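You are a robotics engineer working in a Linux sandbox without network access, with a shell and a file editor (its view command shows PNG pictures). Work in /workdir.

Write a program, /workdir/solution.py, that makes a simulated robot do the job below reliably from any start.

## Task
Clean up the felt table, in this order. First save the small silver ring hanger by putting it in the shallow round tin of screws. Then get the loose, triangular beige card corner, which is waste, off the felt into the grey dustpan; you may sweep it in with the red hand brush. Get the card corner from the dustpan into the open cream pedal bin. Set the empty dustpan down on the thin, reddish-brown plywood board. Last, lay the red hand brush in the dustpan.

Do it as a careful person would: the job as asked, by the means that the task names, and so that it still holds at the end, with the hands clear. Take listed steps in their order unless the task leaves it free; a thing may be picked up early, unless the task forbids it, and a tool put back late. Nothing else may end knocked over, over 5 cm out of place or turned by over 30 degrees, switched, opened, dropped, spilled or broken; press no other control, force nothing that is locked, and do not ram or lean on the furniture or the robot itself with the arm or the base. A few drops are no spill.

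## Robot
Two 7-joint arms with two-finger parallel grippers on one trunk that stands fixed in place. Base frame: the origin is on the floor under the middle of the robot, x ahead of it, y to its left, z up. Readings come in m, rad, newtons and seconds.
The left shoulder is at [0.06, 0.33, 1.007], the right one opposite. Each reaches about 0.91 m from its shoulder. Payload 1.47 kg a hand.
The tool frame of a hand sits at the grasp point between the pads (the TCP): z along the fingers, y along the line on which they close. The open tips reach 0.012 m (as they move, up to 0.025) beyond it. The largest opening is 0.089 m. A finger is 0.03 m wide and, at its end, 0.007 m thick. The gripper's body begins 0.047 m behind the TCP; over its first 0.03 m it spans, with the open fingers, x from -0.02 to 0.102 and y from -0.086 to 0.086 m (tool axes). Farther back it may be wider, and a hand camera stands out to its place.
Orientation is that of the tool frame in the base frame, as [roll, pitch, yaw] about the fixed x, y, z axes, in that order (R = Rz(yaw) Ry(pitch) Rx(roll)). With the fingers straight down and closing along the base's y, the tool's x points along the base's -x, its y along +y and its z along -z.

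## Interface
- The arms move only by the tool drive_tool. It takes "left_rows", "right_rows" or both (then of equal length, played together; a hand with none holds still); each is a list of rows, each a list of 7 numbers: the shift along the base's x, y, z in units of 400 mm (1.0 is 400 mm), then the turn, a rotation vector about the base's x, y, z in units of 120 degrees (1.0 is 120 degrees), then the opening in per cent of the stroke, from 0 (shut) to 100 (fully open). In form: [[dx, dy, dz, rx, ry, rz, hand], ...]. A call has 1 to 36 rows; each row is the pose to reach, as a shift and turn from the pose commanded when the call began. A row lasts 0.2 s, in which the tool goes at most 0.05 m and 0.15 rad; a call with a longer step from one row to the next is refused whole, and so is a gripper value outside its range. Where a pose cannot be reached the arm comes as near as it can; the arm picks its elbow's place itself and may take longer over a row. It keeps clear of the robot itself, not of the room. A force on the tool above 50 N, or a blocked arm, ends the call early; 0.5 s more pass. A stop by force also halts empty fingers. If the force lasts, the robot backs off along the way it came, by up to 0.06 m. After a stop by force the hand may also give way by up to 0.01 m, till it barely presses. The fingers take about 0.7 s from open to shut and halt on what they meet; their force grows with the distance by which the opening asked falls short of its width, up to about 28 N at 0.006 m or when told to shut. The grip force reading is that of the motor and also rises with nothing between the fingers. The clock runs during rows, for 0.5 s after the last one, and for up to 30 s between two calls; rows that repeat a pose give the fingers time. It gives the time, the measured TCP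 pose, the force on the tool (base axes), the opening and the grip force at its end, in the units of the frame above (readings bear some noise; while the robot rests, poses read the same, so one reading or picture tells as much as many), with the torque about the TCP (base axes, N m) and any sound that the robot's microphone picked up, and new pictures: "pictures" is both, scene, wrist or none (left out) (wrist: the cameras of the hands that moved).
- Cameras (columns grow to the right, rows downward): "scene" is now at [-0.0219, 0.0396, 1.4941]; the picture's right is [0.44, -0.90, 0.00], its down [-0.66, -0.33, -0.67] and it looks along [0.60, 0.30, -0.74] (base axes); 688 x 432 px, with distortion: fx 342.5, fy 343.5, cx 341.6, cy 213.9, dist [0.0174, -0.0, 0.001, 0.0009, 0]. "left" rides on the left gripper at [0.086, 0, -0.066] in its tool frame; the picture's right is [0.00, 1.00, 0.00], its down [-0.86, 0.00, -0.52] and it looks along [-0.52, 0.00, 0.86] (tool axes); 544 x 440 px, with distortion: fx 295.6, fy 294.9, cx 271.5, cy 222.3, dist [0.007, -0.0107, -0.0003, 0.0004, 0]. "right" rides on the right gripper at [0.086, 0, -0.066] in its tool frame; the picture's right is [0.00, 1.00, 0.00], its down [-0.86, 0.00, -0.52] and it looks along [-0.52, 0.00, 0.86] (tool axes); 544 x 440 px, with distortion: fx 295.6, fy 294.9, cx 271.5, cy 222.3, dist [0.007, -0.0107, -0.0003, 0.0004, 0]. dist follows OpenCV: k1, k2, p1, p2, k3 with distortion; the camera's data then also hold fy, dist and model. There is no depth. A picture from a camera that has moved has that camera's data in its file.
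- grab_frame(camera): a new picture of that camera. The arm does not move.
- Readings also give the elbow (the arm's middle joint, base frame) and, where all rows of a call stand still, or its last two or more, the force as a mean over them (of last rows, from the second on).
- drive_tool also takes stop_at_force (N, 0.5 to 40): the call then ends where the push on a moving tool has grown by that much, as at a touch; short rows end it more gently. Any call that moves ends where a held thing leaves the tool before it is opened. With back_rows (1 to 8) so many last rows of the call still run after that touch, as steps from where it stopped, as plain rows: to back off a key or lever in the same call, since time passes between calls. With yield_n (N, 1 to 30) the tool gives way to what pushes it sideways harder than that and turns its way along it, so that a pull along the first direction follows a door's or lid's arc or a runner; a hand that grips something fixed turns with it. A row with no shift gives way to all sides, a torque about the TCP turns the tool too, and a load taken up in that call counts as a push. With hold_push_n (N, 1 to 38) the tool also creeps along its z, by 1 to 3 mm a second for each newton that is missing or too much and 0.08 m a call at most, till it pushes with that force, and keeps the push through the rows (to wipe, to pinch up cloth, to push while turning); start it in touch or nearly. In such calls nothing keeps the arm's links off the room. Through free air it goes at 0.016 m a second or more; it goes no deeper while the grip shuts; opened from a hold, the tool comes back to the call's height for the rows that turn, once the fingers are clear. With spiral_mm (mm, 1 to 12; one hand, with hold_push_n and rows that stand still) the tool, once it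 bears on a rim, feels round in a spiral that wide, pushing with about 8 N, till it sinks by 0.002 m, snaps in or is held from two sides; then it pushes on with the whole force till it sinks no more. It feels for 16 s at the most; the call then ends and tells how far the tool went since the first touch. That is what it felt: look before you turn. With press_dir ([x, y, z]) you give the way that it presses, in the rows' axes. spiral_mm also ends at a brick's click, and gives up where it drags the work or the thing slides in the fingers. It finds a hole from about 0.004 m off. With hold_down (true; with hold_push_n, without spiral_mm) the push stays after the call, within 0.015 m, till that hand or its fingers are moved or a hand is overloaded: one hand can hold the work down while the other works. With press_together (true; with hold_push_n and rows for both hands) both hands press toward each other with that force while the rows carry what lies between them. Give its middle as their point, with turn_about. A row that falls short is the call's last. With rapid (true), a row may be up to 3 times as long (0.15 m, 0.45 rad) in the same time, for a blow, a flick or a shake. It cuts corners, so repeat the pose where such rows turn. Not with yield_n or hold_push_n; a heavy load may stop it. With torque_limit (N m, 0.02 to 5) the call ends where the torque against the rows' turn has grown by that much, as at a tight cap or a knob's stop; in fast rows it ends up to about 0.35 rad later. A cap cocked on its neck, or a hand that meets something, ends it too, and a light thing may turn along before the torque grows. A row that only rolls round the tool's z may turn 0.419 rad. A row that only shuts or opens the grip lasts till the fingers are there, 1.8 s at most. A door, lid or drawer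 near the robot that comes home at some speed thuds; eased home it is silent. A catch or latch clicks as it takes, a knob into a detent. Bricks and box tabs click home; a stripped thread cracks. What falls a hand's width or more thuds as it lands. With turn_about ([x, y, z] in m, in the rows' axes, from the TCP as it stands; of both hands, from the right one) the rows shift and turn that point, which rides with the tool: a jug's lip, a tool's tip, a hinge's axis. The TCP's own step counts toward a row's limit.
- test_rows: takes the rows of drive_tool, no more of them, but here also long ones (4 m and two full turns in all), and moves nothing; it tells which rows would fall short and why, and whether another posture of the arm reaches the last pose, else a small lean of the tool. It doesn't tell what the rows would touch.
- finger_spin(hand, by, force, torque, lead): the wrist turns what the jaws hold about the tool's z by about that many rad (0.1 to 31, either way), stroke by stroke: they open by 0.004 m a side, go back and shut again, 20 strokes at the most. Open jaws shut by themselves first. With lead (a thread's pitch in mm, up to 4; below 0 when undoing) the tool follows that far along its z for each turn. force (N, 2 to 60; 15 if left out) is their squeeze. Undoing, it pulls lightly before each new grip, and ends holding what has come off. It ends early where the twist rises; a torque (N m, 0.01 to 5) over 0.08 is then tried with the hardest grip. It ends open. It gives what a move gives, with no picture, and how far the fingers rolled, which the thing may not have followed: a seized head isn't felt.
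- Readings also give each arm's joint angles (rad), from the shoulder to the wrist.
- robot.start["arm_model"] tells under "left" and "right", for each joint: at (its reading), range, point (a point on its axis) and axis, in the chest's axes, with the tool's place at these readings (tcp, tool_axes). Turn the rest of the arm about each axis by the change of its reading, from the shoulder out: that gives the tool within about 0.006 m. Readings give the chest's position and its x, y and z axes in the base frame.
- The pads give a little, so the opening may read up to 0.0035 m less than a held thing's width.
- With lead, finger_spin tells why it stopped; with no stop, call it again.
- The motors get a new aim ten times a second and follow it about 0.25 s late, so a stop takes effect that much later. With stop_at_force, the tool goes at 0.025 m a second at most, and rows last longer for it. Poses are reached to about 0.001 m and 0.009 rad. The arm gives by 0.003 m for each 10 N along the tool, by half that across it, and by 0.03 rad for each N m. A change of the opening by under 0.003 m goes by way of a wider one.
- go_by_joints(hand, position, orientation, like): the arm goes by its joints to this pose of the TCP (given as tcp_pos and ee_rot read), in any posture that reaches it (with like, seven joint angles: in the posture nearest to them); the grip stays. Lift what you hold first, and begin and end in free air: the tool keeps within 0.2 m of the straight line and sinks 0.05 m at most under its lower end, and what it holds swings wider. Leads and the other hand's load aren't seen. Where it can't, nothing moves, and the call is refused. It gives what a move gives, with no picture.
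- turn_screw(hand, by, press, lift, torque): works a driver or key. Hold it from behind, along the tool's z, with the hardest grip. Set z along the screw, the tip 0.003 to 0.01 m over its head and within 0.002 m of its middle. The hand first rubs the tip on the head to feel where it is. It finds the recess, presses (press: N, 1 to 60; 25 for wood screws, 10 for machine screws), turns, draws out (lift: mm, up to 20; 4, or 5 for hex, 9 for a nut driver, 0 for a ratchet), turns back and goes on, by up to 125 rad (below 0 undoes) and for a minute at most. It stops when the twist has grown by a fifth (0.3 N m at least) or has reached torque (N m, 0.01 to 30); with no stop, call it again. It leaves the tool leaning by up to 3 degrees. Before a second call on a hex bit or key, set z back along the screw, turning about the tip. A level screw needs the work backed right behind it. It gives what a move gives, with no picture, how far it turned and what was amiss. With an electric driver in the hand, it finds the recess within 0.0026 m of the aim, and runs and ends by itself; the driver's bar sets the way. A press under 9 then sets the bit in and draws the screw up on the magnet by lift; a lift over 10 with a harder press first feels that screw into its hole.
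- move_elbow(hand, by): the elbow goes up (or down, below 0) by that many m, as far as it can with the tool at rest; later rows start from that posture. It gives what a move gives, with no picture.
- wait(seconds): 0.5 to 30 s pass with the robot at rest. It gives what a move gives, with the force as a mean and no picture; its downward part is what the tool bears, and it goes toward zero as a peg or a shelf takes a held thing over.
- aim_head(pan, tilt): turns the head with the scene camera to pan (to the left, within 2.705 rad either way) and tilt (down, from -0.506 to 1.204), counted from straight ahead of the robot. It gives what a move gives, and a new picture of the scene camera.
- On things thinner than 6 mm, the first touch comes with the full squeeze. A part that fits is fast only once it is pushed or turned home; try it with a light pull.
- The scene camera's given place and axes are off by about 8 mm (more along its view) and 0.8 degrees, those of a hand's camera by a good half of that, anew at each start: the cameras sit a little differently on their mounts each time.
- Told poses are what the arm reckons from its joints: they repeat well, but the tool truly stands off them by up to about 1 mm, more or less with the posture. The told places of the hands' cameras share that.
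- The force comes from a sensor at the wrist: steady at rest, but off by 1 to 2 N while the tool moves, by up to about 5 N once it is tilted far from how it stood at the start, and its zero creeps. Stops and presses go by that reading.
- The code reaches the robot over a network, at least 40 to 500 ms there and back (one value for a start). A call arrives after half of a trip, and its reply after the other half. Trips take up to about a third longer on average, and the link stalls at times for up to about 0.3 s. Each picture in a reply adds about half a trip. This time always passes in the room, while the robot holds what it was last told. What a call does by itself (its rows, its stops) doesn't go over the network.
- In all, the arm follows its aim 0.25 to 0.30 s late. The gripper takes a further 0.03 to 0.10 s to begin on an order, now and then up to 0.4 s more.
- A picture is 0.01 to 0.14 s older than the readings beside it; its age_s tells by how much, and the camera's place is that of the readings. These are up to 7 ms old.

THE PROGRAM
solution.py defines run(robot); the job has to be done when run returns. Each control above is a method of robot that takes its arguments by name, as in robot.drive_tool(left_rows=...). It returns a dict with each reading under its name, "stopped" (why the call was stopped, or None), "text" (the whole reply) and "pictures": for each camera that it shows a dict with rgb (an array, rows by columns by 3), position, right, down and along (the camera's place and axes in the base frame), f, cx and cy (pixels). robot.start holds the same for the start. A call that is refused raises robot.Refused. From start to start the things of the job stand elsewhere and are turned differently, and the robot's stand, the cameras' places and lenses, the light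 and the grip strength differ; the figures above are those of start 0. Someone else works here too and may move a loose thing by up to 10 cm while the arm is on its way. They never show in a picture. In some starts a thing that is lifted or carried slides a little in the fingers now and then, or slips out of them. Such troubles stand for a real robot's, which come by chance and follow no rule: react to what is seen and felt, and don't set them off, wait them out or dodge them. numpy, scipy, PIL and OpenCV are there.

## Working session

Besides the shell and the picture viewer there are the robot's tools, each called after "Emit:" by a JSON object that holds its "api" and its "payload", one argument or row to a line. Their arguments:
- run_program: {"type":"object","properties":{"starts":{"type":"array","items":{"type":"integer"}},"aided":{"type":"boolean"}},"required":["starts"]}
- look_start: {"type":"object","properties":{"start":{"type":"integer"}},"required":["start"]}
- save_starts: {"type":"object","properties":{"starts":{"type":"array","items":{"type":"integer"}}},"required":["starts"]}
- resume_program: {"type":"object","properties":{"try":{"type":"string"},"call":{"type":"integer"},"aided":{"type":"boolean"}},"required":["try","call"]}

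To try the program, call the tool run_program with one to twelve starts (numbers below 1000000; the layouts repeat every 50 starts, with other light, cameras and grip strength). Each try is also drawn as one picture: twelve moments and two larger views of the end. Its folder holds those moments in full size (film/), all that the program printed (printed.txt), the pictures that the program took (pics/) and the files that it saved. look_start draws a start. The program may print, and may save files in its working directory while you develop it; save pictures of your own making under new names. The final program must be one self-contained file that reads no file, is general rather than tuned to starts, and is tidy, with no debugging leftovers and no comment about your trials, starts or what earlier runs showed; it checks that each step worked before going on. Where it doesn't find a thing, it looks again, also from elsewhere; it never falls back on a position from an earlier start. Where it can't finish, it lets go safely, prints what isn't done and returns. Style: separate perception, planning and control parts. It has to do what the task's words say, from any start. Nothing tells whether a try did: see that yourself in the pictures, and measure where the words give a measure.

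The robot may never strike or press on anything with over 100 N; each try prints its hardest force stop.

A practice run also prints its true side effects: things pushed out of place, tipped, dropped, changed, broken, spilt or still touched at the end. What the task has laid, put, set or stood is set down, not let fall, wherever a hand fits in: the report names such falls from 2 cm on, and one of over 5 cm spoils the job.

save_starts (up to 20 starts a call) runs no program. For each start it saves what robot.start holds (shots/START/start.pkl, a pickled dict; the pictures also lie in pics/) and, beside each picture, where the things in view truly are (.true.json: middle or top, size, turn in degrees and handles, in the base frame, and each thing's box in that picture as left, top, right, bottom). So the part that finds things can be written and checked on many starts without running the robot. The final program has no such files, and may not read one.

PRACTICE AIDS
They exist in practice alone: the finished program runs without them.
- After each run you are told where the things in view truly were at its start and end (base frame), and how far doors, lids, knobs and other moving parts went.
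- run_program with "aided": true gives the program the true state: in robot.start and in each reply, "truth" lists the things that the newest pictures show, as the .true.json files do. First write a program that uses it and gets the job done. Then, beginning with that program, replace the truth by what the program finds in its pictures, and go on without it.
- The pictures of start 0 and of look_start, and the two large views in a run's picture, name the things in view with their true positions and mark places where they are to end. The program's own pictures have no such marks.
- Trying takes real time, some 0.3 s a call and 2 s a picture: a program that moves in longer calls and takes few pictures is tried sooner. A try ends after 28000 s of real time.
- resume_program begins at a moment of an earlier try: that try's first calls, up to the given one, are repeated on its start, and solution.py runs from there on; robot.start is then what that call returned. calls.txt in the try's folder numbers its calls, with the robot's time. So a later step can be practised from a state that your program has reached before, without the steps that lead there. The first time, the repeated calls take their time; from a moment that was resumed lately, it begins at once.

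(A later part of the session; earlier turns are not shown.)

```bash
cd /workdir; cat dev/src/50*.py
```

```text
# ======================================================================================
# Planning: free space and paths
# ======================================================================================

LINK_MARGIN = 0.008
TRAVEL_MARGIN = 0.03
CLUTTER_HEIGHT = 0.045
GRAZE = 0.0025
AMPLE = 0.08


def pair_gaps(a, a_radii, b, b_radii):
    """The gaps between every ball of one set and every ball of another."""
    square = ((a * a).sum(-1)[..., :, None] + (b * b).sum(-1)[..., None, :]
              - 2 * a @ np.swapaxes(b, -1, -2))
    return np.sqrt(np.maximum(square, 0)) - a_radii[:, None] - b_radii


def polyline(corners, step=0.03, turn_step=0.12):
    """Evenly spaced poses along a chain of poses, both ends included."""
    return corners[:1] + [pose for a, b in zip(corners, corners[1:])
                          for pose in line_of_poses(a, b, step, turn_step)]


class Room:
    """What one arm, with its opening and its load, has to keep clear of."""

    def __init__(self, hand, things, walls, front, other_arm, opening, load=None):
        self.hand, self.things, self.walls, self.front, self.load = hand, things, walls, front, load
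        self.other_arm = other_arm
        self.hand_balls = self.tool_balls = self.swung_balls = hand_balls(opening)
        if load:
            skin = np.column_stack([load.pose.place(load.shape.skin), np.zeros(len(load.shape.skin))])
            self.tool_balls = self.swung_balls = np.vstack([self.hand_balls, skin])
        if load and load.sag:
            skin[:, :3] = skin[:, :3] @ rot_y(load.sag * np.sign(load.pose.R[1, 1])).T
            self.swung_balls = np.vstack([self.tool_balls, skin])

    def distance(self, points, floor=TABLE):
        flat = points.reshape(-1, 3)
        off_mast = flat - HEAD
        off_mast[:, 2] = np.maximum(off_mast[:, 2], 0)
        least = np.minimum.reduce([flat[:, 2] - floor, norm(off_mast) - 0.05, norm(flat - HEAD) - 0.14]
                                  + [wall.offset - flat @ wall.normal for wall in self.walls])
        for shape, pose in self.things:
            local = pose.local(flat)
            near = box_distance(local, shape.lows.min(0), shape.highs.max(0)) < 0.07 + AMPLE
            least[near] = np.minimum(least[near], shape.distance(local[near]))
        return least.reshape(points.shape[:-1])

    def tool_gaps(self, poses):
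        """The free space round each ball of the hand and its load, at each of some tool poses."""
        centres = np.array([pose.place(self.tool_balls[:, :3]) for pose in poses])
        return self.distance(centres) - self.tool_balls[:, 3]

    def tool_fits(self, poses, taking, graze=GRAZE):
        """Whether the tool is free all along a line; a thing to be taken may touch what it lies by."""
        gaps = self.tool_gaps(poses)
        if taking:
            load = slice(len(self.hand_balls), None)
            gaps[:, load] -= np.clip(gaps[0, load].min(), -0.012, 0)
        return gaps.min() > -graze

    def hand_gap(self, pose):
        """The free space between the hand and the things round it."""
        return (self.distance(pose.place(self.hand_balls[:, :3]), 0) - self.hand_balls[:, 3]).min()

    def arm_clearance(self, joints, floor=TABLE):
        """The free space round the arm's links, and between the tool and the robot."""
        centres, radii, link = arm_balls(self.hand, joints, self.tool_balls)
        gaps = pair_gaps(centres, radii, *self.other_arm).min(-1) - 0.05
        links = (link > 0) & (link < 6)
        gaps[..., links] = np.minimum(gaps[..., links], self.distance(centres[..., links, :], floor)
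                                      - radii[links] - LINK_MARGIN)
        for near, far in ((link <= 1, link >= 4), ((link == 2) | (link == 3), link == 6)):
            own = pair_gaps(centres[..., far, :], radii[far], centres[..., near, :], radii[near])
            gaps[..., far] = np.minimum(gaps[..., far], own.min(-1) + 0.005)
        return np.minimum(gaps[..., link > 0].min(-1), AMPLE)

    def travel_clearance(self, joints):
        """The free space on a move by the joints, above any clutter.

        The elbow may not hang under both the arm and the tool, and a load has to stay over the table.
        """
        floor = TABLE + CLUTTER_HEIGHT
        tcp, axes = tool_pose(self.hand, joints)
        centres = tcp[..., None, :] + self.swung_balls[:, :3] @ np.swapaxes(axes, -1, -2)
        clearance = np.minimum(self.arm_clearance(joints, floor),
                               (self.distance(centres, floor) - self.swung_balls[:, 3]).min(-1))
        clearance = np.minimum(clearance, elbow_height(self.hand, joints) - 0.015)
        if self.load:
            across, edge = self.front
            clearance = np.minimum(clearance, (tcp @ across - edge + 0.06) / 4)
        return clearance

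    def tilt_room(self, joints):
        """How far the load is from tilting too much, on the scale of a clearance."""
        return 0.5 * ((tool_pose(self.hand, joints).R @ self.load.pose.R)[..., 2, 2] - 0.75)

    def along(self, joints, poses):
        """The arm's clearance along a line of poses from each of some postures, and where each ends.

        The clearance is below zero for a posture in which the line cannot be followed.
        """
        track, miss = follow(self.hand, joints, poses)
        followed = (miss < 0.002) & (joint_room(track).min(1) > 0.1)
        return np.where(followed, self.arm_clearance(track).min(1), -1.0), track[:, -1]


class Router:
    """Finds a path in joint space from the end of an arm's trail of postures to a goal.

    A dustpan that is level at both ends stays about level on the way.
    """

    def __init__(self, room, trail, goal, margin, barred, rng):
        self.room, self.trail, self.margin, self.rng = room, trail, margin, rng
        self.barred = [posture for hand, posture in barred if hand == room.hand]
        self.ends = np.array([trail[-1], goal])
        self.end_clearance = room.travel_clearance(self.ends)
        self.level = room.load and room.load.shape is PAN and room.tilt_room(self.ends).min() > TRAVEL_MARGIN

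    def slack(self, joints):
        """Clearance beyond what is needed; less is needed close to a cramped end of the path."""
        from_ends = abs(joints[:, None] - self.ends).max(-1)
        need = (self.end_clearance - 0.004 + 0.03 * from_ends).min(1)
        clearance = np.minimum(self.room.travel_clearance(joints), self.room.tilt_room(joints) if self.level else AMPLE)
        slack = clearance - np.minimum(need, self.margin)
        for posture in self.barred:
            slack[abs(joints - posture).max(1) < np.minimum(0.4, from_ends.min(1))] = -1
        return slack

    def free(self, a, b):
        way = np.linspace(a, b, int(abs(b - a).sum() / 0.08) + 3)
        return self.slack(way[2::6]).min() > 0 and self.slack(way).min() > 0

    def samples(self, centres, spread):
        """Free postures scattered round some others, those that make the least detour first."""
        hand, count = self.room.hand, len(centres)
        scale = spread * self.rng.random((count, 1)) * [1.0, 0.8, 1.0, 0.8, 0.7, 0.7, 0.4]
        joints = centres + self.rng.normal(size=(count, 7)) * scale
        tcp, axes = tool_pose(hand, joints)
        joints = joints[(joint_room(joints) > 0.3) & (joints[:, 3] > 0.65) & (tcp[:, 0] > 0.05) & (axes[:, 2, 2] < 0)]
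        joints = joints[self.slack(joints) > 0.005]
        tcp, end_tcps = tool_pose(hand, joints).p, tool_pose(hand, self.ends).p
        return joints[np.argsort((norm(joints[:, None] - self.ends) + 4 * norm(tcp[:, None] - end_tcps)).sum(1))]

    def gates(self, centres):
        """Postures with the upper arm upright: there the shoulder can swing round, to tilt the other way."""
        upright = centres * [0, 0, 0, 1, 1, 1, 1]
        upright[:, 2] = self.rng.uniform(-2, 2, len(centres))
        for gate in self.samples(upright, np.array([0, 0, 0, 1.2, 1.2, 1.2, 0]))[:5]:
            swung = gate + np.outer(np.arange(-2.4, 2.5, 0.6), [1, 0, -1, 0, 0, 0, 0])
            yield from swung[joint_room(swung) > 0.3]

    def waypoints(self, trees):
        """Postures that may link two trees: some from between them, and those that the arm has been through."""
        for count, spread in enumerate((0.7, 1.2, 0.7, 1.2, 1.8, 0.7, 1.2, 1.8)):
            first, second = (self.rng.choice([node for node, _ in tree], 600) for tree in trees)
            # The shoulder's tilt need not keep step with the other joints.
            share = np.clip(self.rng.uniform(-0.3, 1.3, (600, 2)), 0, 1)[:, [0, count % 2, 0, 0, 0, 0, 0]]
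            between = first + share * (second - first)
            nodes = self.samples(between, spread)
            yield from nodes[::len(nodes) // 60 + 1]
            if count == 2:
                yield from self.trail[::-1]
            if count >= 2 and self.ends[:, 1].prod() < 0:
                yield from self.gates(between)

    def path(self):
        """The postures to pass, the goal last; None if no path is found."""
        start, goal = self.ends
        if self.free(start, goal):
            return [goal]
        trees = [[(start, None)], [(goal, None)]]
        for node in self.waypoints(trees):
            links = [self.attach(tree, node) for tree in trees]
            if all(links):
                return self.shortened(self.branch(links[0])[::-1] + self.branch(links[1])[1:])
        return None

    def attach(self, tree, node):
        nearest = sorted(tree[1:], key=lambda entry: norm(entry[0] - node))[:2]
        for parent in [tree[0]] + nearest + tree[3:][-1:]:
            if self.free(parent[0], node):
                tree.append((node, parent))
                return tree[-1]
        return None

    @staticmethod
    def branch(entry):
        nodes = []
        while entry:
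            node, entry = entry
            nodes.append(node)
        return nodes

    def shortened(self, nodes):
        kept, at = [], 0
        while at < len(nodes) - 1:
            at = next((k for k in range(len(nodes) - 1, at + 1, -1) if self.free(nodes[at], nodes[k])), at + 1)
            kept.append(nodes[at])
        return kept


# ======================================================================================
# Planning: taking and setting down
# ======================================================================================

# The tool's pose in the thing's frame, and how the thing then sits in the hand.
Grasp = namedtuple("Grasp", "pose load width opening cost")
# A line into a tool pose, with the postures in which it can be entered and what each costs.
Access = namedtuple("Access", "line entries costs")
# A pose for the load; where that serves as a rake, also the pull from there.
Goal = namedtuple("Goal", "pose cost pull", defaults=[None])
# One end of a transfer: the line and the posture chosen for it.
Visit = namedtuple("Visit", "line entry")
Transfer = namedtuple("Transfer", "hand shape grasp pick goal cost")

FINGER_ROOM = 0.026
TURNING_ROLL = np.pi / 4
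LIFT = 0.115
HOVER = 0.04
# Places for an idle hand: the angle toward its own side, the distance from the shoulder, and the height.
DRAWN_IN = list(product((1.0, 0.5, 0.0), (0.2, 0.28), (1.25, 1.38)))
SWUNG_ACROSS = [(-0.8, 0.5, 1.1)]


def load_of(shape, tool, point, roll, sag):
    """How a thing sits in the shut fingers: jaws that are rolled far turn it onto its next side."""
    if abs(roll) > TURNING_ROLL:
        snap = rot_x(np.sign(roll) * np.pi / 2 - roll)
        tool = shape.upright.inverse() @ Pose(point - snap @ point, snap) @ tool
        shape = min(STANCES[shape.name], key=lambda stance: (stance.upright @ tool).R[2, 2])
        tool = shape.upright @ tool
    return Load(shape, tool.inverse(), sag)


@lru_cache(maxsize=None)
def grasps_of(shape, grips=()):
    """The ways to take a thing, by its usual grips or by others; the surest come first."""
    found = []
    lean_cost = 0.6 if shape.radius > 0.06 else 4 if shape.radius > 0.03 else 30
    for point, width, cost, rolls, sag in grips or shape.grips:
        for lean, roll, flip in product(np.radians(shape.leans), np.radians(rolls), (0, np.pi)):
            turning = abs(roll) > TURNING_ROLL
            opening = np.clip(width + min(width, FINGER_ROOM) + 0.02 * abs(roll) * (not turning), 0.03, FULL_OPENING)
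            balls, tips = hand_balls(opening), box(-.015, .015, -opening / 2, opening / 2, 0, tip_reach(width))
            axes = rot_x(roll) @ rot_z(flip) @ FINGERS_DOWN @ rot_y(lean)
            lowest = shape.floor - (tips @ axes[2]).min()
            for short in (0.0, 0.007, 0.014) if turning else (0.006,):
                tcp = point - np.clip((point[2] - lowest) / axes[2, 2], short, 0.02) * axes[:, 2]
                if shape is HANGER:
                    tcp = tcp + 0.008 * np.sign(np.round(axes[2, 0], 3)) * axes[:, 0]
                pose = Pose(np.append(tcp[:2], max(tcp[2], lowest)), axes)
                load = load_of(shape, pose, point, roll, sag)
                # The upper finger has to touch first, or the lower one would topple the thing.
                pose = pose.shifted(-0.004 * turning * np.sign(axes[2, 1]) * axes[:, 1])
                if (shape.distance(pose.place(balls[:, :3])) - balls[:, 3]).min() > -0.002:
                    risk = 1.9 + 6000 * short ** 2 if turning else 0.4 + 1.5 * abs(roll) if roll else 0
                    risk += lean_cost * lean ** 2 + sag * (not turning)
                    found.append(Grasp(pose, load, width, opening, cost + risk))
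    return sorted(found, key=lambda grasp: grasp.cost)


def rake_grasps():
    """The grasps in which the dustpan's handle points on from the fingers."""
    return [grasp for grasp in grasps_of(PAN, RAKE_GRIPS) if grasp.pose.R[0, 2] < -0.4]


def hover_line(line, loaded):
    """The poses from the outer end of a line to just short of its inner end.

    A load goes straight down; an empty hand moves square to the line on which its jaws shut.
    """
    jaws = line[-1].R[:, 1]
    if loaded or abs(jaws[2]) < 0.1:
        return line[:-1] + [line[-1].raised(HOVER)]
    hover = line[-1].shifted((HOVER + 0.01) * unit(UP - jaws[2] * jaws))
    return [line[0], hover.raised(0.03), hover]


def spread_out(joints, count):
    """The first postures of a list that differ clearly from each other."""
    kept = []
    for posture in joints:
        if len(kept) < count and all(abs(posture - other).max() > 0.25 for other in kept):
            kept.append(posture)
    return np.array(kept)


def cramp_cost(clearance):
    return 1.5 * np.clip(1 - clearance / 0.045, 0, 1) ** 2


def travel_cost(start, end):
    return 0.08 * (abs(end - start) * [1, 1, 1, 1, 1, 1, 0.4]).sum(-1)


def other_hand(hand):
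    return HANDS[hand == "left"]


class Planner:
    """Chooses hands, grasps and postures for a given state of the table and the arms.

    It shuns the tool poses at which something has gone wrong, and the postures that an arm would not take.
    """

    def __init__(self, things, walls, front, joints, shunned=(), barred=()):
        self.things, self.walls, self.front, self.joints = things, walls, front, joints
        self.shunned, self.barred = shunned, barred

    def posture_cost(self, hand, joints):
        """Dislikes joints near their stops, an elbow that is low or behind the shoulder, and past failures."""
        elbow = link_frames(hand, joints)[2][0] - SHOULDER[hand]
        cost = (2.0 * np.maximum(0.5 - joint_room(joints), 0) + 1.0 * np.maximum(0.15 - elbow[..., 2], 0)
                + 2.0 * np.maximum(-elbow[..., 0], 0))
        for side, posture in self.barred:
            if side == hand:
                same_flip = (joints[..., 1] * posture[1] > 0) & (self.joints[hand][1] * posture[1] < 0)
                cost = cost + 2.0 * (abs(joints - posture).max(-1) < 0.4) + 0.5 * same_flip
        return cost

    def room(self, hand, opening, load=None, other_yields=False):
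        """The room for one arm; the other arm counts as it stands, unless it will make way."""
        other = other_hand(hand)
        centres, radii, link = arm_balls(other, self.joints[other], np.vstack([PALM_BALLS, (0, 0, -.03, .09)]))
        other_arm = (centres[link == 0], radii[link == 0] + 0.03) if other_yields else (centres, radii)
        things = [thing for name, thing in self.things.items() if not (load and name == load.shape.name)]
        return Room(hand, things, self.walls, self.front, other_arm, opening, load)

    def ways_out(self, room, pose):
        """Lines on which the tool may leave a pose, with what each costs."""
        top = pose.raised(LIFT + 0.11 * room.load.sag)
        inward = unit((SHOULDER[room.hand] - pose.p) * [1, 1, 0])
        off_bin = unit((pose.p - self.things["bin"].pose.p) * [1, 1, 0])
        round_bin = np.cross(UP, inward) * np.sign(np.cross(UP, inward) @ off_bin)
        yield [pose, top], 0.0
        for side in (0.06 * inward, 0.07 * round_bin, 0.05 * inward + 0.12 * round_bin):
            yield [pose, pose.raised(0.045), top.shifted(side)], 0.1 + norm(side)

    def access(self, room, pose, taking=False):
        """The best line to a tool pose; None if the pose is out of reach."""
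        hand = room.hand
        if norm(pose.p - SHOULDER[hand]) > 0.906:
            return None
        joints = postures(hand, pose)
        if not len(joints) or not room.tool_fits([pose], taking):
            return None
        joints = joints[::len(joints) // 90 + 1]
        clear = room.arm_clearance(joints)
        rank = np.argsort(self.posture_cost(hand, joints) + cramp_cost(clear))
        joints = spread_out(joints[rank[clear[rank] > 0]], 10)
        failures = sum(side == hand and norm(bad.p - pose.p) < 0.02 and norm(bad.turn_to(pose)) < 0.2
                       for side, bad in self.shunned)
        best, risk = None, 0.6 * failures + 60 * max(0, 0.006 - room.hand_gap(pose))
        for corners, cost in self.ways_out(room, pose) if len(joints) else ():
            if not room.tool_fits(polyline(corners, 0.015), taking):
                continue
            clear, entries = room.along(joints, polyline(corners, 0.04))
            at_entry = room.travel_clearance(entries)
            ok = (clear > 0) & (joint_room(entries) > 0.22) & (at_entry > 0.003)
            costs = cost + risk + self.posture_cost(hand, entries) + cramp_cost(clear) + cramp_cost(at_entry)
            if ok.any() and (best is None or costs[ok].min() < best.costs.min()):
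                best = Access(corners[::-1], entries[ok], costs[ok])
            if ok.any() and np.minimum(clear, at_entry)[ok].max() > 0.03:
                break
        return best

    def can_take(self, thing):
        return any(self.access(self.room(hand, grasp.opening, grasp.load, True), thing.pose @ grasp.pose, taking=True)
                   for grasp, hand in product(grasps_of(thing.shape), HANDS))

    def best_goal(self, room, goals, starts, start_costs, limit=np.inf):
        """The cheapest goal for the room's load: cost, goal, the start posture's index, visit."""
        best, reached = None, 0
        for goal in goals:
            if goal.cost + start_costs.min() + 0.2 > limit or reached >= 20:
                break
            way = self.access(room, goal.pose @ room.load.pose.inverse())
            if way:
                reached += 1
                total = start_costs[:, None] + way.costs + goal.cost + travel_cost(starts[:, None], way.entries)
                i, j = np.unravel_index(total.argmin(), total.shape)
                if total[i, j] < limit:
                    limit, best = total[i, j], (total[i, j], goal, i, Visit(way.line, way.entries[j]))
        return best

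    def transfer(self, thing, goals_for, limit=np.inf, grasps=()):
        """The best way for one hand to take a thing to one of the goals for its shape; None if there is none."""
        best, goals_for = None, lru_cache(maxsize=None)(goals_for)
        for grasp, hand in product(grasps or grasps_of(thing.shape), HANDS):
            if grasp.cost + 0.4 > limit:
                break
            goals = goals_for(grasp.load.shape)
            if not goals or grasp.cost + goals[0].cost + 0.4 > limit:
                continue
            room = self.room(hand, grasp.opening, grasp.load, True)
            way = self.access(room, thing.pose @ grasp.pose, taking=True)
            if way:
                costs = grasp.cost + way.costs + 0.5 * travel_cost(self.joints[hand], way.entries)
                found = self.best_goal(room, goals, way.entries, costs, limit)
                if found:
                    limit, goal, i, _ = found
                    best = Transfer(hand, thing.shape, grasp, Visit(way.line, way.entries[i]), goal, limit)
        return best

    def relay(self, thing, goals_for, spots_for, limit, grasps=()):
        """A transfer to one of some spots from which a second one reaches the goals."""
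        tried, spots_for = [], lru_cache(maxsize=None)(spots_for)

        def untried(shape):
            return [spot for spot in spots_for(shape) if all(
                norm(spot.pose.p - pose.p) > 0.07 or abs(wrap(spot.pose.yaw - pose.yaw)) > 0.7 for pose in tried)]

        for _ in range(8):
            first = self.transfer(thing, untried, limit - 1.5)
            if not first:
                return None
            moved = Thing(first.grasp.load.shape, first.goal.pose)
            later = Planner({**self.things, thing.shape.name: moved}, self.walls, self.front, self.joints)
            if later.transfer(moved, goals_for, min(limit - first.cost, 5.5), grasps):
                return first
            tried.append(moved.pose)
        return None

    def vantage(self, point, distance, hands, load=None):
        """A hand, the first if it will do, and a posture in which its camera looks down on a point."""
        best = (np.inf, None)
        for rank, hand in enumerate(hands):
            room = self.room(hand, FULL_OPENING, load, True)
            joints, costs = [np.zeros((0, 7))], [np.zeros(0)]
            for farther, tilt, toward in product((1.0, 1.35), (0.1, 0.4, 0.75), turns(8)):
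                axes = rot_z(toward) @ rot_y(tilt)
                sight = point + np.linspace(0.12, farther * distance, 12)[:, None] * axes[:, 2]
                for spin in turns(6) if room.distance(sight).min() > 0.02 else ():
                    camera = Pose(sight[-1], axes @ rot_z(spin) @ rot_x(np.pi - 0.12))
                    joints.append(postures(hand, camera @ HAND_CAMERA.inverse(), 10))
                    costs.append(np.full(len(joints[-1]), 0.6 * rank + 1.5 * tilt ** 2 + 2 * (farther - 1)))
            joints = np.concatenate(joints)
            costs = np.concatenate(costs) + self.posture_cost(hand, joints) + travel_cost(self.joints[hand], joints)
            for batch in np.array_split(np.argsort(costs), 20) if len(costs) > 20 else ():
                if costs[batch[0]] > best[0]:
                    break
                clear = room.travel_clearance(joints[batch])
                total = np.where(clear > 0.015, costs[batch] + 2 * cramp_cost(clear), np.inf)
                if total.min() < best[0]:
                    best = (total.min(), (hand, joints[batch[total.argmin()]]))
        return best[1]

    def rest(self, hand, places):
        """A posture with the fingers down at one of some places round an arm's shoulder.

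        Where all of these are more cramped than the arm is now, it stays as it is.
        """
        room, side = self.room(hand, FULL_OPENING), 1 if hand == "left" else -1
        best, least = (np.inf, self.joints[hand]), min(0.005, room.travel_clearance(self.joints[hand]))
        for angle, radius, height in places:
            place = SHOULDER[hand] * [1, 1, 0] + radius * heading(side * angle) + height * UP
            for yaw in side * angle + turns(4):
                joints = postures(hand, Pose(place, rot_z(yaw) @ FINGERS_DOWN), 16)
                if len(joints):
                    clear = room.travel_clearance(joints)
                    costs = (self.posture_cost(hand, joints) + travel_cost(self.joints[hand], joints) - 0.6 * angle
                             + 3 * cramp_cost(clear - 0.02) + 60 * np.maximum(0.02 - clear, 0))
                    costs[clear < least] = np.inf
                    best = min(best, (costs.min(), joints[costs.argmin()]), key=lambda entry: entry[0])
        return best[1]
```

```bash
cd /workdir; cat dev/src/55*.py dev/src/60*.py
```

```text
# ======================================================================================
# Planning: where things are to go
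# ======================================================================================

RAKE_HEIGHT = 0.012


def by_cost(goals):
    return sorted(goals, key=lambda goal: goal.cost)


def tilted_goals(shape, middles, tilts, tilt_cost):
    """Goals that bring the middle of a thing to given points, at any turn and some tilt."""
    goals = []
    for (middle, cost), tilt in product(middles, np.radians(tilts)):
        for toward, yaw in product(turns(8), turns(6)) if tilt else product([0], turns(12)):
            axes = rot_z(toward) @ rot_y(tilt) @ rot_z(yaw - toward)
            place = middle + 0.5 * shape.radius * np.sin(tilt) * UP - axes @ shape.middle
            goals.append(Goal(Pose(place, axes), cost + tilt_cost * tilt ** 2))
    return by_cost(goals)


def goals_in_tin(tin, shape):
    """Poses of the hanger just above the screws."""
    return tilted_goals(shape, [(tin.pose.place((0, 0, 0.0125 + shape.middle[2])), 0)], (0, 15, 30, 42), 4.0)


def goals_in_bin(bin_, shape):
    """Poses of the card in the bin's mouth, on the side away from the lid."""
    spots = [(0, -0.025, -0.03, 0), (0, -0.03, 0.015, 0.5)]
    middles = [(bin_.pose.place((x, y, BIN_HEIGHT + z)), cost) for x, y, z, cost in spots]
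    return tilted_goals(shape, middles, (0, 25, 50, 70), 0.5)


def card_goals_in_pan(pan, shape):
    spots = [(0.05, 0, 0), (0.075, 0, 0.3), (0.06, 0.04, 0.4), (0.06, -0.04, 0.4)]
    middles = [(pan.pose.place((x, y, PAN_FLOOR + shape.middle[2])), cost) for x, y, cost in spots]
    return tilted_goals(shape, middles, (0,), 0)


def goals_on_board(board, shape):
    """Poses of the dustpan with its whole body on the board, the nearer to the middle the better."""
    goals = []
    body = box(*PAN_BODY.T.ravel(), 0, 0)
    for yaw in turns(24):
        spread = (body @ rot_z(yaw).T)[:, :2]
        low, high = -BOARD_HALF - spread.min(0) + 0.008, BOARD_HALF - spread.max(0) - 0.008
        if (low > high + 0.002).any():
            continue
        inset = np.minimum(0.012, (high - low) / 2)
        ideal = np.clip(0, low + inset, high - inset)
        places = [np.clip(ideal + step, low, high) for step in [0, *ring(0.035, 0, 6)[:, :2]]]
        for place in np.unique(np.round(places, 3), axis=0):
            pose = Pose.flat(*place, yaw, BOARD_TOP)
            overhang = max(0, (abs(pose.place(shape.corners)[:, :2]) - BOARD_HALF).max())
            edge = np.minimum(place - low, high - place).min()
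            goals.append(Goal(board.pose @ pose, 12 * norm(place) + 8 * overhang + 40 * max(0, 0.012 - edge)))
    return by_cost(goals)


@lru_cache(maxsize=None)
def brush_places(shape):
    """Poses in the pan's frame with the brush's head on the floor, clear of the walls and the handle."""
    points = np.vstack([np.linspace(part.points[:, None], part.points[None], 31).reshape(-1, 3)
                        for part in shape.parts])
    points = np.unique(np.round(points / 0.004) * 0.004, axis=0)
    goals = []
    for yaw in turns(24):
        turned, head = (p @ rot_z(yaw).T + PAN_FLOOR * UP for p in (points, shape.parts[2].points))
        fitting = []
        for x, y in product(np.arange(0.02, 0.111, 0.015), np.arange(-0.06, 0.061, 0.015)):
            place = (x, y, 0) - rot_z(yaw) @ (shape.middle * [1, 1, 0])
            low, high = (head + place).min(0), (head + place).max(0)
            room = min(low[0] + 0.034, 0.16 - high[0], low[1] + 0.1185, 0.1185 - high[1])
            if room > 0.009:
                cost = 12 * np.hypot(x - 0.04, y) + 50 * max(0, 0.02 - room) + 10 * max(0, high[0] - 0.128)
                fitting.append(Goal(Pose.flat(*place[:2], yaw, PAN_FLOOR), cost))
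        clear = (goal for goal in by_cost(fitting) if box_distance(
            (turned + goal.pose.p * [1, 1, 0])[:, None], PAN.lows[2:], PAN.highs[2:]).min() > 0.003)
        goals += islice(clear, 2)
    return by_cost(goals)


def brush_goals_in_pan(pan, shape):
    return [Goal(pan.pose @ goal.pose, goal.cost) for goal in brush_places(shape)]


def goals_on_felt(shape, grid, bare, near):
    """Places for a thing with bare felt all round it, the nearer to a point the better."""
    goals, half = [], int(shape.radius / grid.cell) + 5
    for yaw in turns(12):
        plan = np.zeros((2 * half + 1,) * 2, np.uint8)
        paint(plan, ((shape.corners - shape.middle) @ rot_z(yaw).T)[:, 1::-1] / grid.cell + half, 1)
        plan = grow(plan, 2)
        fits = correlate(bare.astype(np.float32), plan) > plan.sum() - 0.5
        for middle in grid.points(TABLE)[::3, ::3][fits[::3, ::3]]:
            pose = Pose(middle - rot_z(yaw) @ (shape.middle * [1, 1, 0]), rot_z(yaw))
            goals.append(Goal(pose, 2 * norm((middle - near)[:2])))
    return by_cost(goals)


def gap_to(pan_pose, point):
    """How far the dustpan is from a point on the felt and from the fingers' way down to it."""
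    return PAN.distance(pan_pose.local(point + np.outer((0, 0.05), UP))).min()


def goals_clear_of(pan_pose, point, grid, bare):
    """Places on bare felt, near where the dustpan stands, that leave more room round a point."""
    goals, least = [], max(0.045, gap_to(pan_pose, point) + 0.02)
    for far, toward, spin in product((0.04, 0.06, 0.09, 0.13), turns(12), (0, 0.3, -0.3, 0.6, -0.6)):
        pose = Pose.flat(*(pan_pose.p + far * heading(toward))[:2], pan_pose.yaw + spin)
        gap = gap_to(pose, point)
        if gap > least and bare[grid.index(pose.place(PAN.skin))].all():
            goals.append(Goal(pose, far + 0.3 * abs(spin) + 20 * max(0, 0.12 - gap)))
    return by_cost(goals)


@lru_cache(maxsize=None)
def rake_poses():
    """Poses of the overturned dustpan with its handle's tip on the origin, and what each costs."""
    goals = []
    for yaw, slope, roll in product(turns(36), np.radians((36, 44, 52)), np.radians((0, 15, -15, 30, -30, 45, -45))):
        axes = rot_z(yaw) @ rot_y(-slope) @ rot_x(np.pi + roll)
        tip, body = (points @ axes.T for points in (PAN.parts[-1].points[4:], PAN.corners[:-8]))
        pose = Pose(-np.append(tip.mean(0)[:2], tip[:, 2].min()), axes)
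        if body[:, 2].min() + pose.p[2] > 0.045:
            goals.append(Goal(pose, abs(slope - 0.85) + 0.3 * abs(roll)))
    return goals


def home_of(things):
    """A point on the table in easy reach, between the robot and the board."""
    return things["board"].pose.p * [0.6, 0.6, 1]


def goals_behind(things, brush, shape):
    """Poses in which the dustpan's handle hooks the brush, to draw it sideways and homeward."""
    homeward = unit((home_of(things) - brush.pose.p) * [1, 1, 0])
    way = unit(brush.pose.R[:, 1] * np.sign(brush.pose.R[:, 1] @ homeward) + 0.6 * homeward)
    gaps, goals = np.arange(0.02, 0.14, 0.01), []
    shank = np.linspace(*shape.parts[-1].points.reshape(2, 4, 3), 9).reshape(-1, 3)
    for x, cost in ((.05, 0), (.075, .3), (.02, .3), (.1, .7), (-.01, .7), (-.05, 1.1), (-.09, 1.3)):
        point = brush.pose.place((x, brush.shape.middle[1], RAKE_HEIGHT))
        length = max([0.06] + [far for far in np.arange(0.08, 0.17, 0.02) if not covers(
            things["board"], -BOARD_HALF - 0.03, BOARD_HALF + 0.03, point + far * way)])
        for hook in (hook for hook in rake_poses() if hook.pose.R[:, 0] @ homeward > 0):
            swept = point + hook.pose.place(shank) - gaps[:, None, None] * way
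            swept[..., 2] = np.maximum(swept[..., 2], TABLE + brush.shape.highs[:, 2].max() - 0.005)
            free = gaps[brush.shape.distance(brush.pose.local(swept)).min(1) > 0.012]
            if len(free):
                pose = hook.pose.shifted(point - free[0] * way)
                goals.append(Goal(pose, cost + hook.cost + 3 * free[0], (length + 0.02) * way))
    return by_cost(goals)


# ======================================================================================
# Control
# ======================================================================================

LIGHT_SQUEEZE = 0.0025


class Mishap(Trouble):
    """Something went otherwise than planned; the step can be tried again."""


class NoWay(Mishap):
    """An arm cannot be brought into a posture."""


class Knock(Mishap):
    """An arm has met something on its way."""


class NoHold(Mishap):
    """A thing could not be taken; something may be in the way."""


class OutOfReach(Mishap):
    """The load has to be set down and taken anew."""


class Arms:
    """Gives the robot its orders, and keeps its readings, the working hand and what that holds."""

    def __init__(self, robot):
        self.robot, self.readings = robot, dict(robot.start)
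        self.opening = {hand: self.width(hand) for hand in HANDS}
        self.hand, self.load = None, None

    def call(self, control, **arguments):
        reply = getattr(self.robot, control)(**arguments)
        self.readings.update(reply)
        return reply

    def joints(self, hand):
        return np.array(self.readings[f"{hand}_joint angles"])

    def pose(self, hand):
        return Pose(np.array(self.readings[f"{hand}_tcp_pos"]),
                    Rotation.from_euler("xyz", self.readings[f"{hand}_ee_rot"]).as_matrix())

    def width(self, hand):
        return self.readings[f"{hand}_gripper_width"]

    def balls(self):
        """Centres and radii of balls round both arms as they stand."""
        arms = [arm_balls(hand, self.joints(hand), hand_balls(self.width(hand))) for hand in HANDS]
        return np.vstack([arm[0] for arm in arms]), np.concatenate([arm[1] for arm in arms])

    def carried(self):
        return [Thing(self.load.shape, self.pose(self.hand) @ self.load.pose)] if self.load else []

    def play(self, hand, rows, **options):
        """Play rows of (shift, turn, opening); True if nothing stopped them."""
        scaled = [[*(shift / 0.4), *(spin / np.radians(120)), min(100.0, 100 * opening / FULL_OPENING)]
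                  for shift, spin, opening in rows]
        return not self.call("drive_tool", **{f"{hand}_rows": scaled}, pictures="none", **options)["stopped"]

    def drive(self, hand, corners, step=0.022, **options):
        """Take the tool along straight lines through some poses; True if nothing stopped it."""
        poses = polyline([self.pose(hand), *corners], step, 0.09)[1:]
        for first in range(0, len(poses), 36):
            start = self.pose(hand)
            rows = [(pose.p - start.p, start.turn_to(pose), self.opening[hand]) for pose in poses[first:first + 36]]
            if not self.play(hand, rows, **options):
                return False
        return True

    def set_opening(self, hand, opening, steps=1):
        openings = np.linspace(self.width(hand), opening, steps + 1)[1:]
        self.opening[hand] = opening
        self.play(hand, [(np.zeros(3), np.zeros(3), max(value, 0.0)) for value in openings])

    def grips(self):
        """Whether the working hand holds anything; a slack grip is tightened to make sure."""
        if self.opening[self.hand] > 0 and self.readings[f"{self.hand}_gripper_force"] < 4:
            self.set_opening(self.hand, 0.0, steps=2)
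        return self.width(self.hand) > 0.0012

    def go(self, hand, joints):
        """Move by the joints; False if the robot finds no way there."""
        pose = tool_pose(hand, joints)
        try:
            reply = self.call("go_by_joints", hand=hand, position=pose.p.tolist(), like=joints.tolist(),
                              orientation=Rotation.from_matrix(pose.R).as_euler("xyz").tolist())
        except self.robot.Refused:
            return False
        if reply["stopped"] and "left the tool" not in reply["stopped"]:
            raise Knock("the arm has met something")
        return True

    def match_elbow(self, hand, joints):
        """Bring the elbow to the height that it has in a posture."""
        rise = link_frames(hand, joints)[2][0][2] - link_frames(hand, self.joints(hand))[2][0][2]
        if abs(rise) > 0.005:
            self.call("move_elbow", hand=hand, by=float(rise))


class Mover:
    """Takes the arms from one posture to another, round everything that is in the way."""

    JOINT_STEP = 0.5

    def __init__(self, arms, eyes):
        self.arms, self.eyes = arms, eyes
        self.shunned, self.barred, self.rng = [], [], np.random.default_rng(0)
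        self.trails = {hand: [] for hand in HANDS}

    def planner(self):
        joints = {hand: self.arms.joints(hand) for hand in HANDS}
        return Planner(self.eyes.obstacles(), self.eyes.walls, self.eyes.front, joints, self.shunned, self.barred)

    def room(self, hand):
        load = self.arms.load if hand == self.arms.hand else None
        return self.planner().room(hand, self.arms.width(hand) + (0.02 if load else 0), load)

    def travel(self, hand, goal):
        margin = TRAVEL_MARGIN
        for _ in range(8):
            trail = self.trails[hand] + [self.arms.joints(hand)]
            path = Router(self.room(hand), trail, goal, margin, self.barred, self.rng).path()
            if path is None:
                margin /= 2
                if margin < 0.005:
                    break
                continue
            stray = self.pass_through(hand, path)
            if stray is None:
                return
            self.barred.append((hand, stray))
            if np.allclose(stray, goal):
                raise NoWay("the arm does not take a posture")
        self.barred.append((hand, goal))
        raise NoWay("no free way for the arm")

    def pass_through(self, hand, path):
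        """Follow a path in short steps; gives the first posture that the arm did not take, if any."""
        for a, b in zip([self.arms.joints(hand), *path], path):
            for step in np.linspace(a, b, int(abs(b - a).max() / self.JOINT_STEP) + 2)[1:]:
                if not self.step_to(hand, step):
                    return step
                self.check_load()
                meant, taken = arm_balls(hand, np.array([step, self.arms.joints(hand)]), PALM_BALLS)[0]
                if norm(meant - taken).max() > 0.025 and not np.allclose(step, path[-1]):
                    return step
        return None

    def step_to(self, hand, joints):
        """One move by the joints; after a knock the arm goes back, and does not try that posture again."""
        before = self.arms.joints(hand)
        self.trails[hand].append(before)
        try:
            return self.arms.go(hand, joints)
        except Knock:
            self.barred.append((hand, joints))
            self.arms.go(hand, before)
            raise

    def use(self, hand):
        """Make a hand the working one, with the other arm out of its way."""
        if hand != self.arms.hand:
            self.rest(other_hand(hand))
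            self.arms.hand = hand

    def rest(self, hand, places=DRAWN_IN):
        self.travel(hand, self.planner().rest(hand, places))

    def check_load(self):
        if self.arms.load and not self.arms.grips():
            (shape, pose), self.arms.load = self.arms.carried()[0], None
            self.eyes.expect(shape, pose)
            raise Mishap(f"the {shape.name} slipped out of the fingers")

    def view_from_above(self, point, distance):
        """A hand camera's picture of a point; None if no hand gets there."""
        first = self.arms.hand or "left"
        hands = [first] if self.arms.load else [first, other_hand(first)]
        found = self.planner().vantage(point, distance, hands, self.arms.load)
        if not found:
            return None
        hand, joints = found
        with suppress(NoWay):
            self.use(hand)
            if not self.arms.load:
                self.arms.set_opening(hand, FULL_OPENING)
            self.travel(hand, joints)
            return self.eyes.from_hand(hand)
        return None


class Handler(Mover):
    """Takes things and sets them down, looking again at every stage."""

    def line_is_free(self, room, line, taking):
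        """Whether the arm, as it stands, can take the tool along a line."""
        corners = [self.arms.pose(room.hand), *line]
        clearance = room.along(self.arms.joints(room.hand)[None], polyline(corners, 0.03))[0][0]
        return clearance > -2 * GRAZE and room.tool_fits(polyline(corners, 0.015)[::-1], taking, 2 * GRAZE)

    def approach(self, visit, load, opening, aim, taking):
        """Go to just short of the inner end of a line, and shift the line twice to where the aim tells."""
        hand, line = self.arms.hand, visit.line
        self.travel(hand, visit.entry)
        if not self.line_is_free(self.planner().room(hand, opening, load), line, taking):
            self.arms.match_elbow(hand, visit.entry)
        try:
            for hovering in (False, True):
                line = moved_line(line, aim())
                room = self.planner().room(hand, opening, load)
                if not self.line_is_free(room, line[-1:] if hovering else line[1:], taking):
                    raise Mishap("the way down is not free")
                if not hovering and not self.arms.drive(hand, hover_line(line, not taking)[1:], stop_at_force=8):
                    self.check_load()
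                    raise NoHold("the hand met something")
        except Mishap:
            self.leave(line)
            raise
        return line

    def leave(self, line):
        """Back out along a line from wherever the tool stands on it."""
        here = self.arms.pose(self.arms.hand)
        way = hover_line(line, bool(self.arms.load))[::-1]
        self.arms.drive(self.arms.hand, [pose for pose in way[:-1] if pose.p[2] > here.p[2] + 0.002] + way[-1:])
        self.check_load()

    def close_in(self, end, force):
        """Go the last short way, and stop at a touch; a touch well short of the end has to be felt twice."""
        hand = self.arms.hand
        for _ in range(2):
            self.arms.drive(hand, [self.arms.pose(hand).toward(end, 0.2), end], stop_at_force=force)
            if norm(self.arms.pose(hand).p - end.p) < 0.015:
                return

    def sighted(self, name):
        """A thing as the working hand's camera sees it now."""
        if not self.eyes.check(self.arms.hand, name):
            raise Mishap(f"the {name} is not where it was")
        return self.eyes.things[name]

    def take(self, plan):
        """Pick up a thing as planned."""
        hand, shape, grasp, load = plan.hand, plan.shape, plan.grasp, plan.grasp.load

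        def aim():
            thing = self.sighted(shape.name)
            if thing.shape is not shape:
                raise Mishap(f"the {shape.name} lies on another side")
            return thing.pose @ grasp.pose

        self.shunned.append((hand, plan.pick.line[-1]))
        self.use(hand)
        self.arms.set_opening(hand, grasp.opening)
        line = self.approach(plan.pick, load, grasp.opening, aim, True)
        self.close_in(line[-1], 4)
        if norm(self.arms.pose(hand).p - line[-1].p) < 0.004:
            shut = grasp.width - LIGHT_SQUEEZE if shape is HANGER else 0.0
            self.arms.set_opening(hand, shut, steps=2 + int(60 * grasp.opening))
            if self.arms.grips() and 0.3 * grasp.width < self.arms.width(hand) < grasp.width + 0.016:
                self.arms.load = load
                self.leave(line)
                self.shunned.pop()
                return
            self.arms.set_opening(hand, grasp.opening)
        self.leave(line)
        raise NoHold(f"the fingers did not get hold of the {shape.name}")

    def bring(self, goals, target):
        """Take the load to just over the best of some goals, which go along with a named target.

        Gives that goal and the line to it.
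        """
        hand, load = self.arms.hand, self.arms.load
        found = self.planner().best_goal(self.room(hand), goals, self.arms.joints(hand)[None], np.zeros(1))
        if not found:
            raise OutOfReach(f"the {load.shape.name} cannot be brought to its place like this")
        _, goal, _, visit = found
        end = visit.line[-1]
        on_target = target and self.eyes.things[target].pose.inverse() @ end
        self.shunned.append((hand, end))
        line = self.approach(visit, load, self.arms.width(hand) + 0.02,
                             lambda: self.sighted(target).pose @ on_target if target else end, False)
        self.shunned.pop()
        return goal, line

    def put(self, goals, touch, target=None):
        """Take the load to the best of some goals and let go of it."""
        line = self.bring(goals, target)[1]
        self.close_in(line[-1].raised(-0.006 if touch else 0), touch or 3)
        if self.arms.grips():
            self.let_go()
        self.leave(line)

    def rake(self, goals, target):
        """Hook the load behind a thing and draw that along, as far as the way is free."""
        goal, line = self.bring(goals, target)
        self.close_in(line[-1], 3)
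        hand, thing = self.arms.hand, self.eyes.things[target]
        room, start = self.room(hand), self.arms.pose(hand)
        room.things = [other for other in room.things if other is not thing]
        for pull in np.outer((1, 0.75, 0.5), goal.pull):
            if self.line_is_free(room, [start.shifted(pull), start.shifted(pull).raised(LIFT)], False):
                self.eyes.expect(thing.shape, thing.pose.shifted(pull))
                self.arms.drive(hand, [start.shifted(pull)], stop_at_force=8)
                line = [start.shifted(pull).raised(LIFT), self.arms.pose(hand)]
                break
        else:
            self.shunned.append((hand, start))
        self.leave(line)

    def put_straight_down(self):
        """Lower the load till it touches whatever is beneath, and let go of it."""
        start = self.arms.pose(self.arms.hand)
        self.close_in(start.raised(TABLE - start.p[2]), 4)
        self.let_go()
        self.arms.drive(self.arms.hand, [start])

    def let_go(self):
        (shape, pose), width = self.arms.carried()[0], self.arms.width(self.arms.hand)
        self.arms.load = None
        self.arms.set_opening(self.arms.hand, width + np.clip(width, 0.015, 0.02), steps=3)
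        self.eyes.expect(shape, pose)


def moved_line(line, end):
    """A line shifted and turned to a new end; a large change is a mishap."""
    if norm(end.p - line[-1].p) > 0.035 or norm(line[-1].turn_to(end)) > 0.6:
        raise Mishap("something has moved")
    return [Pose(pose.p + end.p - line[-1].p, end.R) for pose in line]
```

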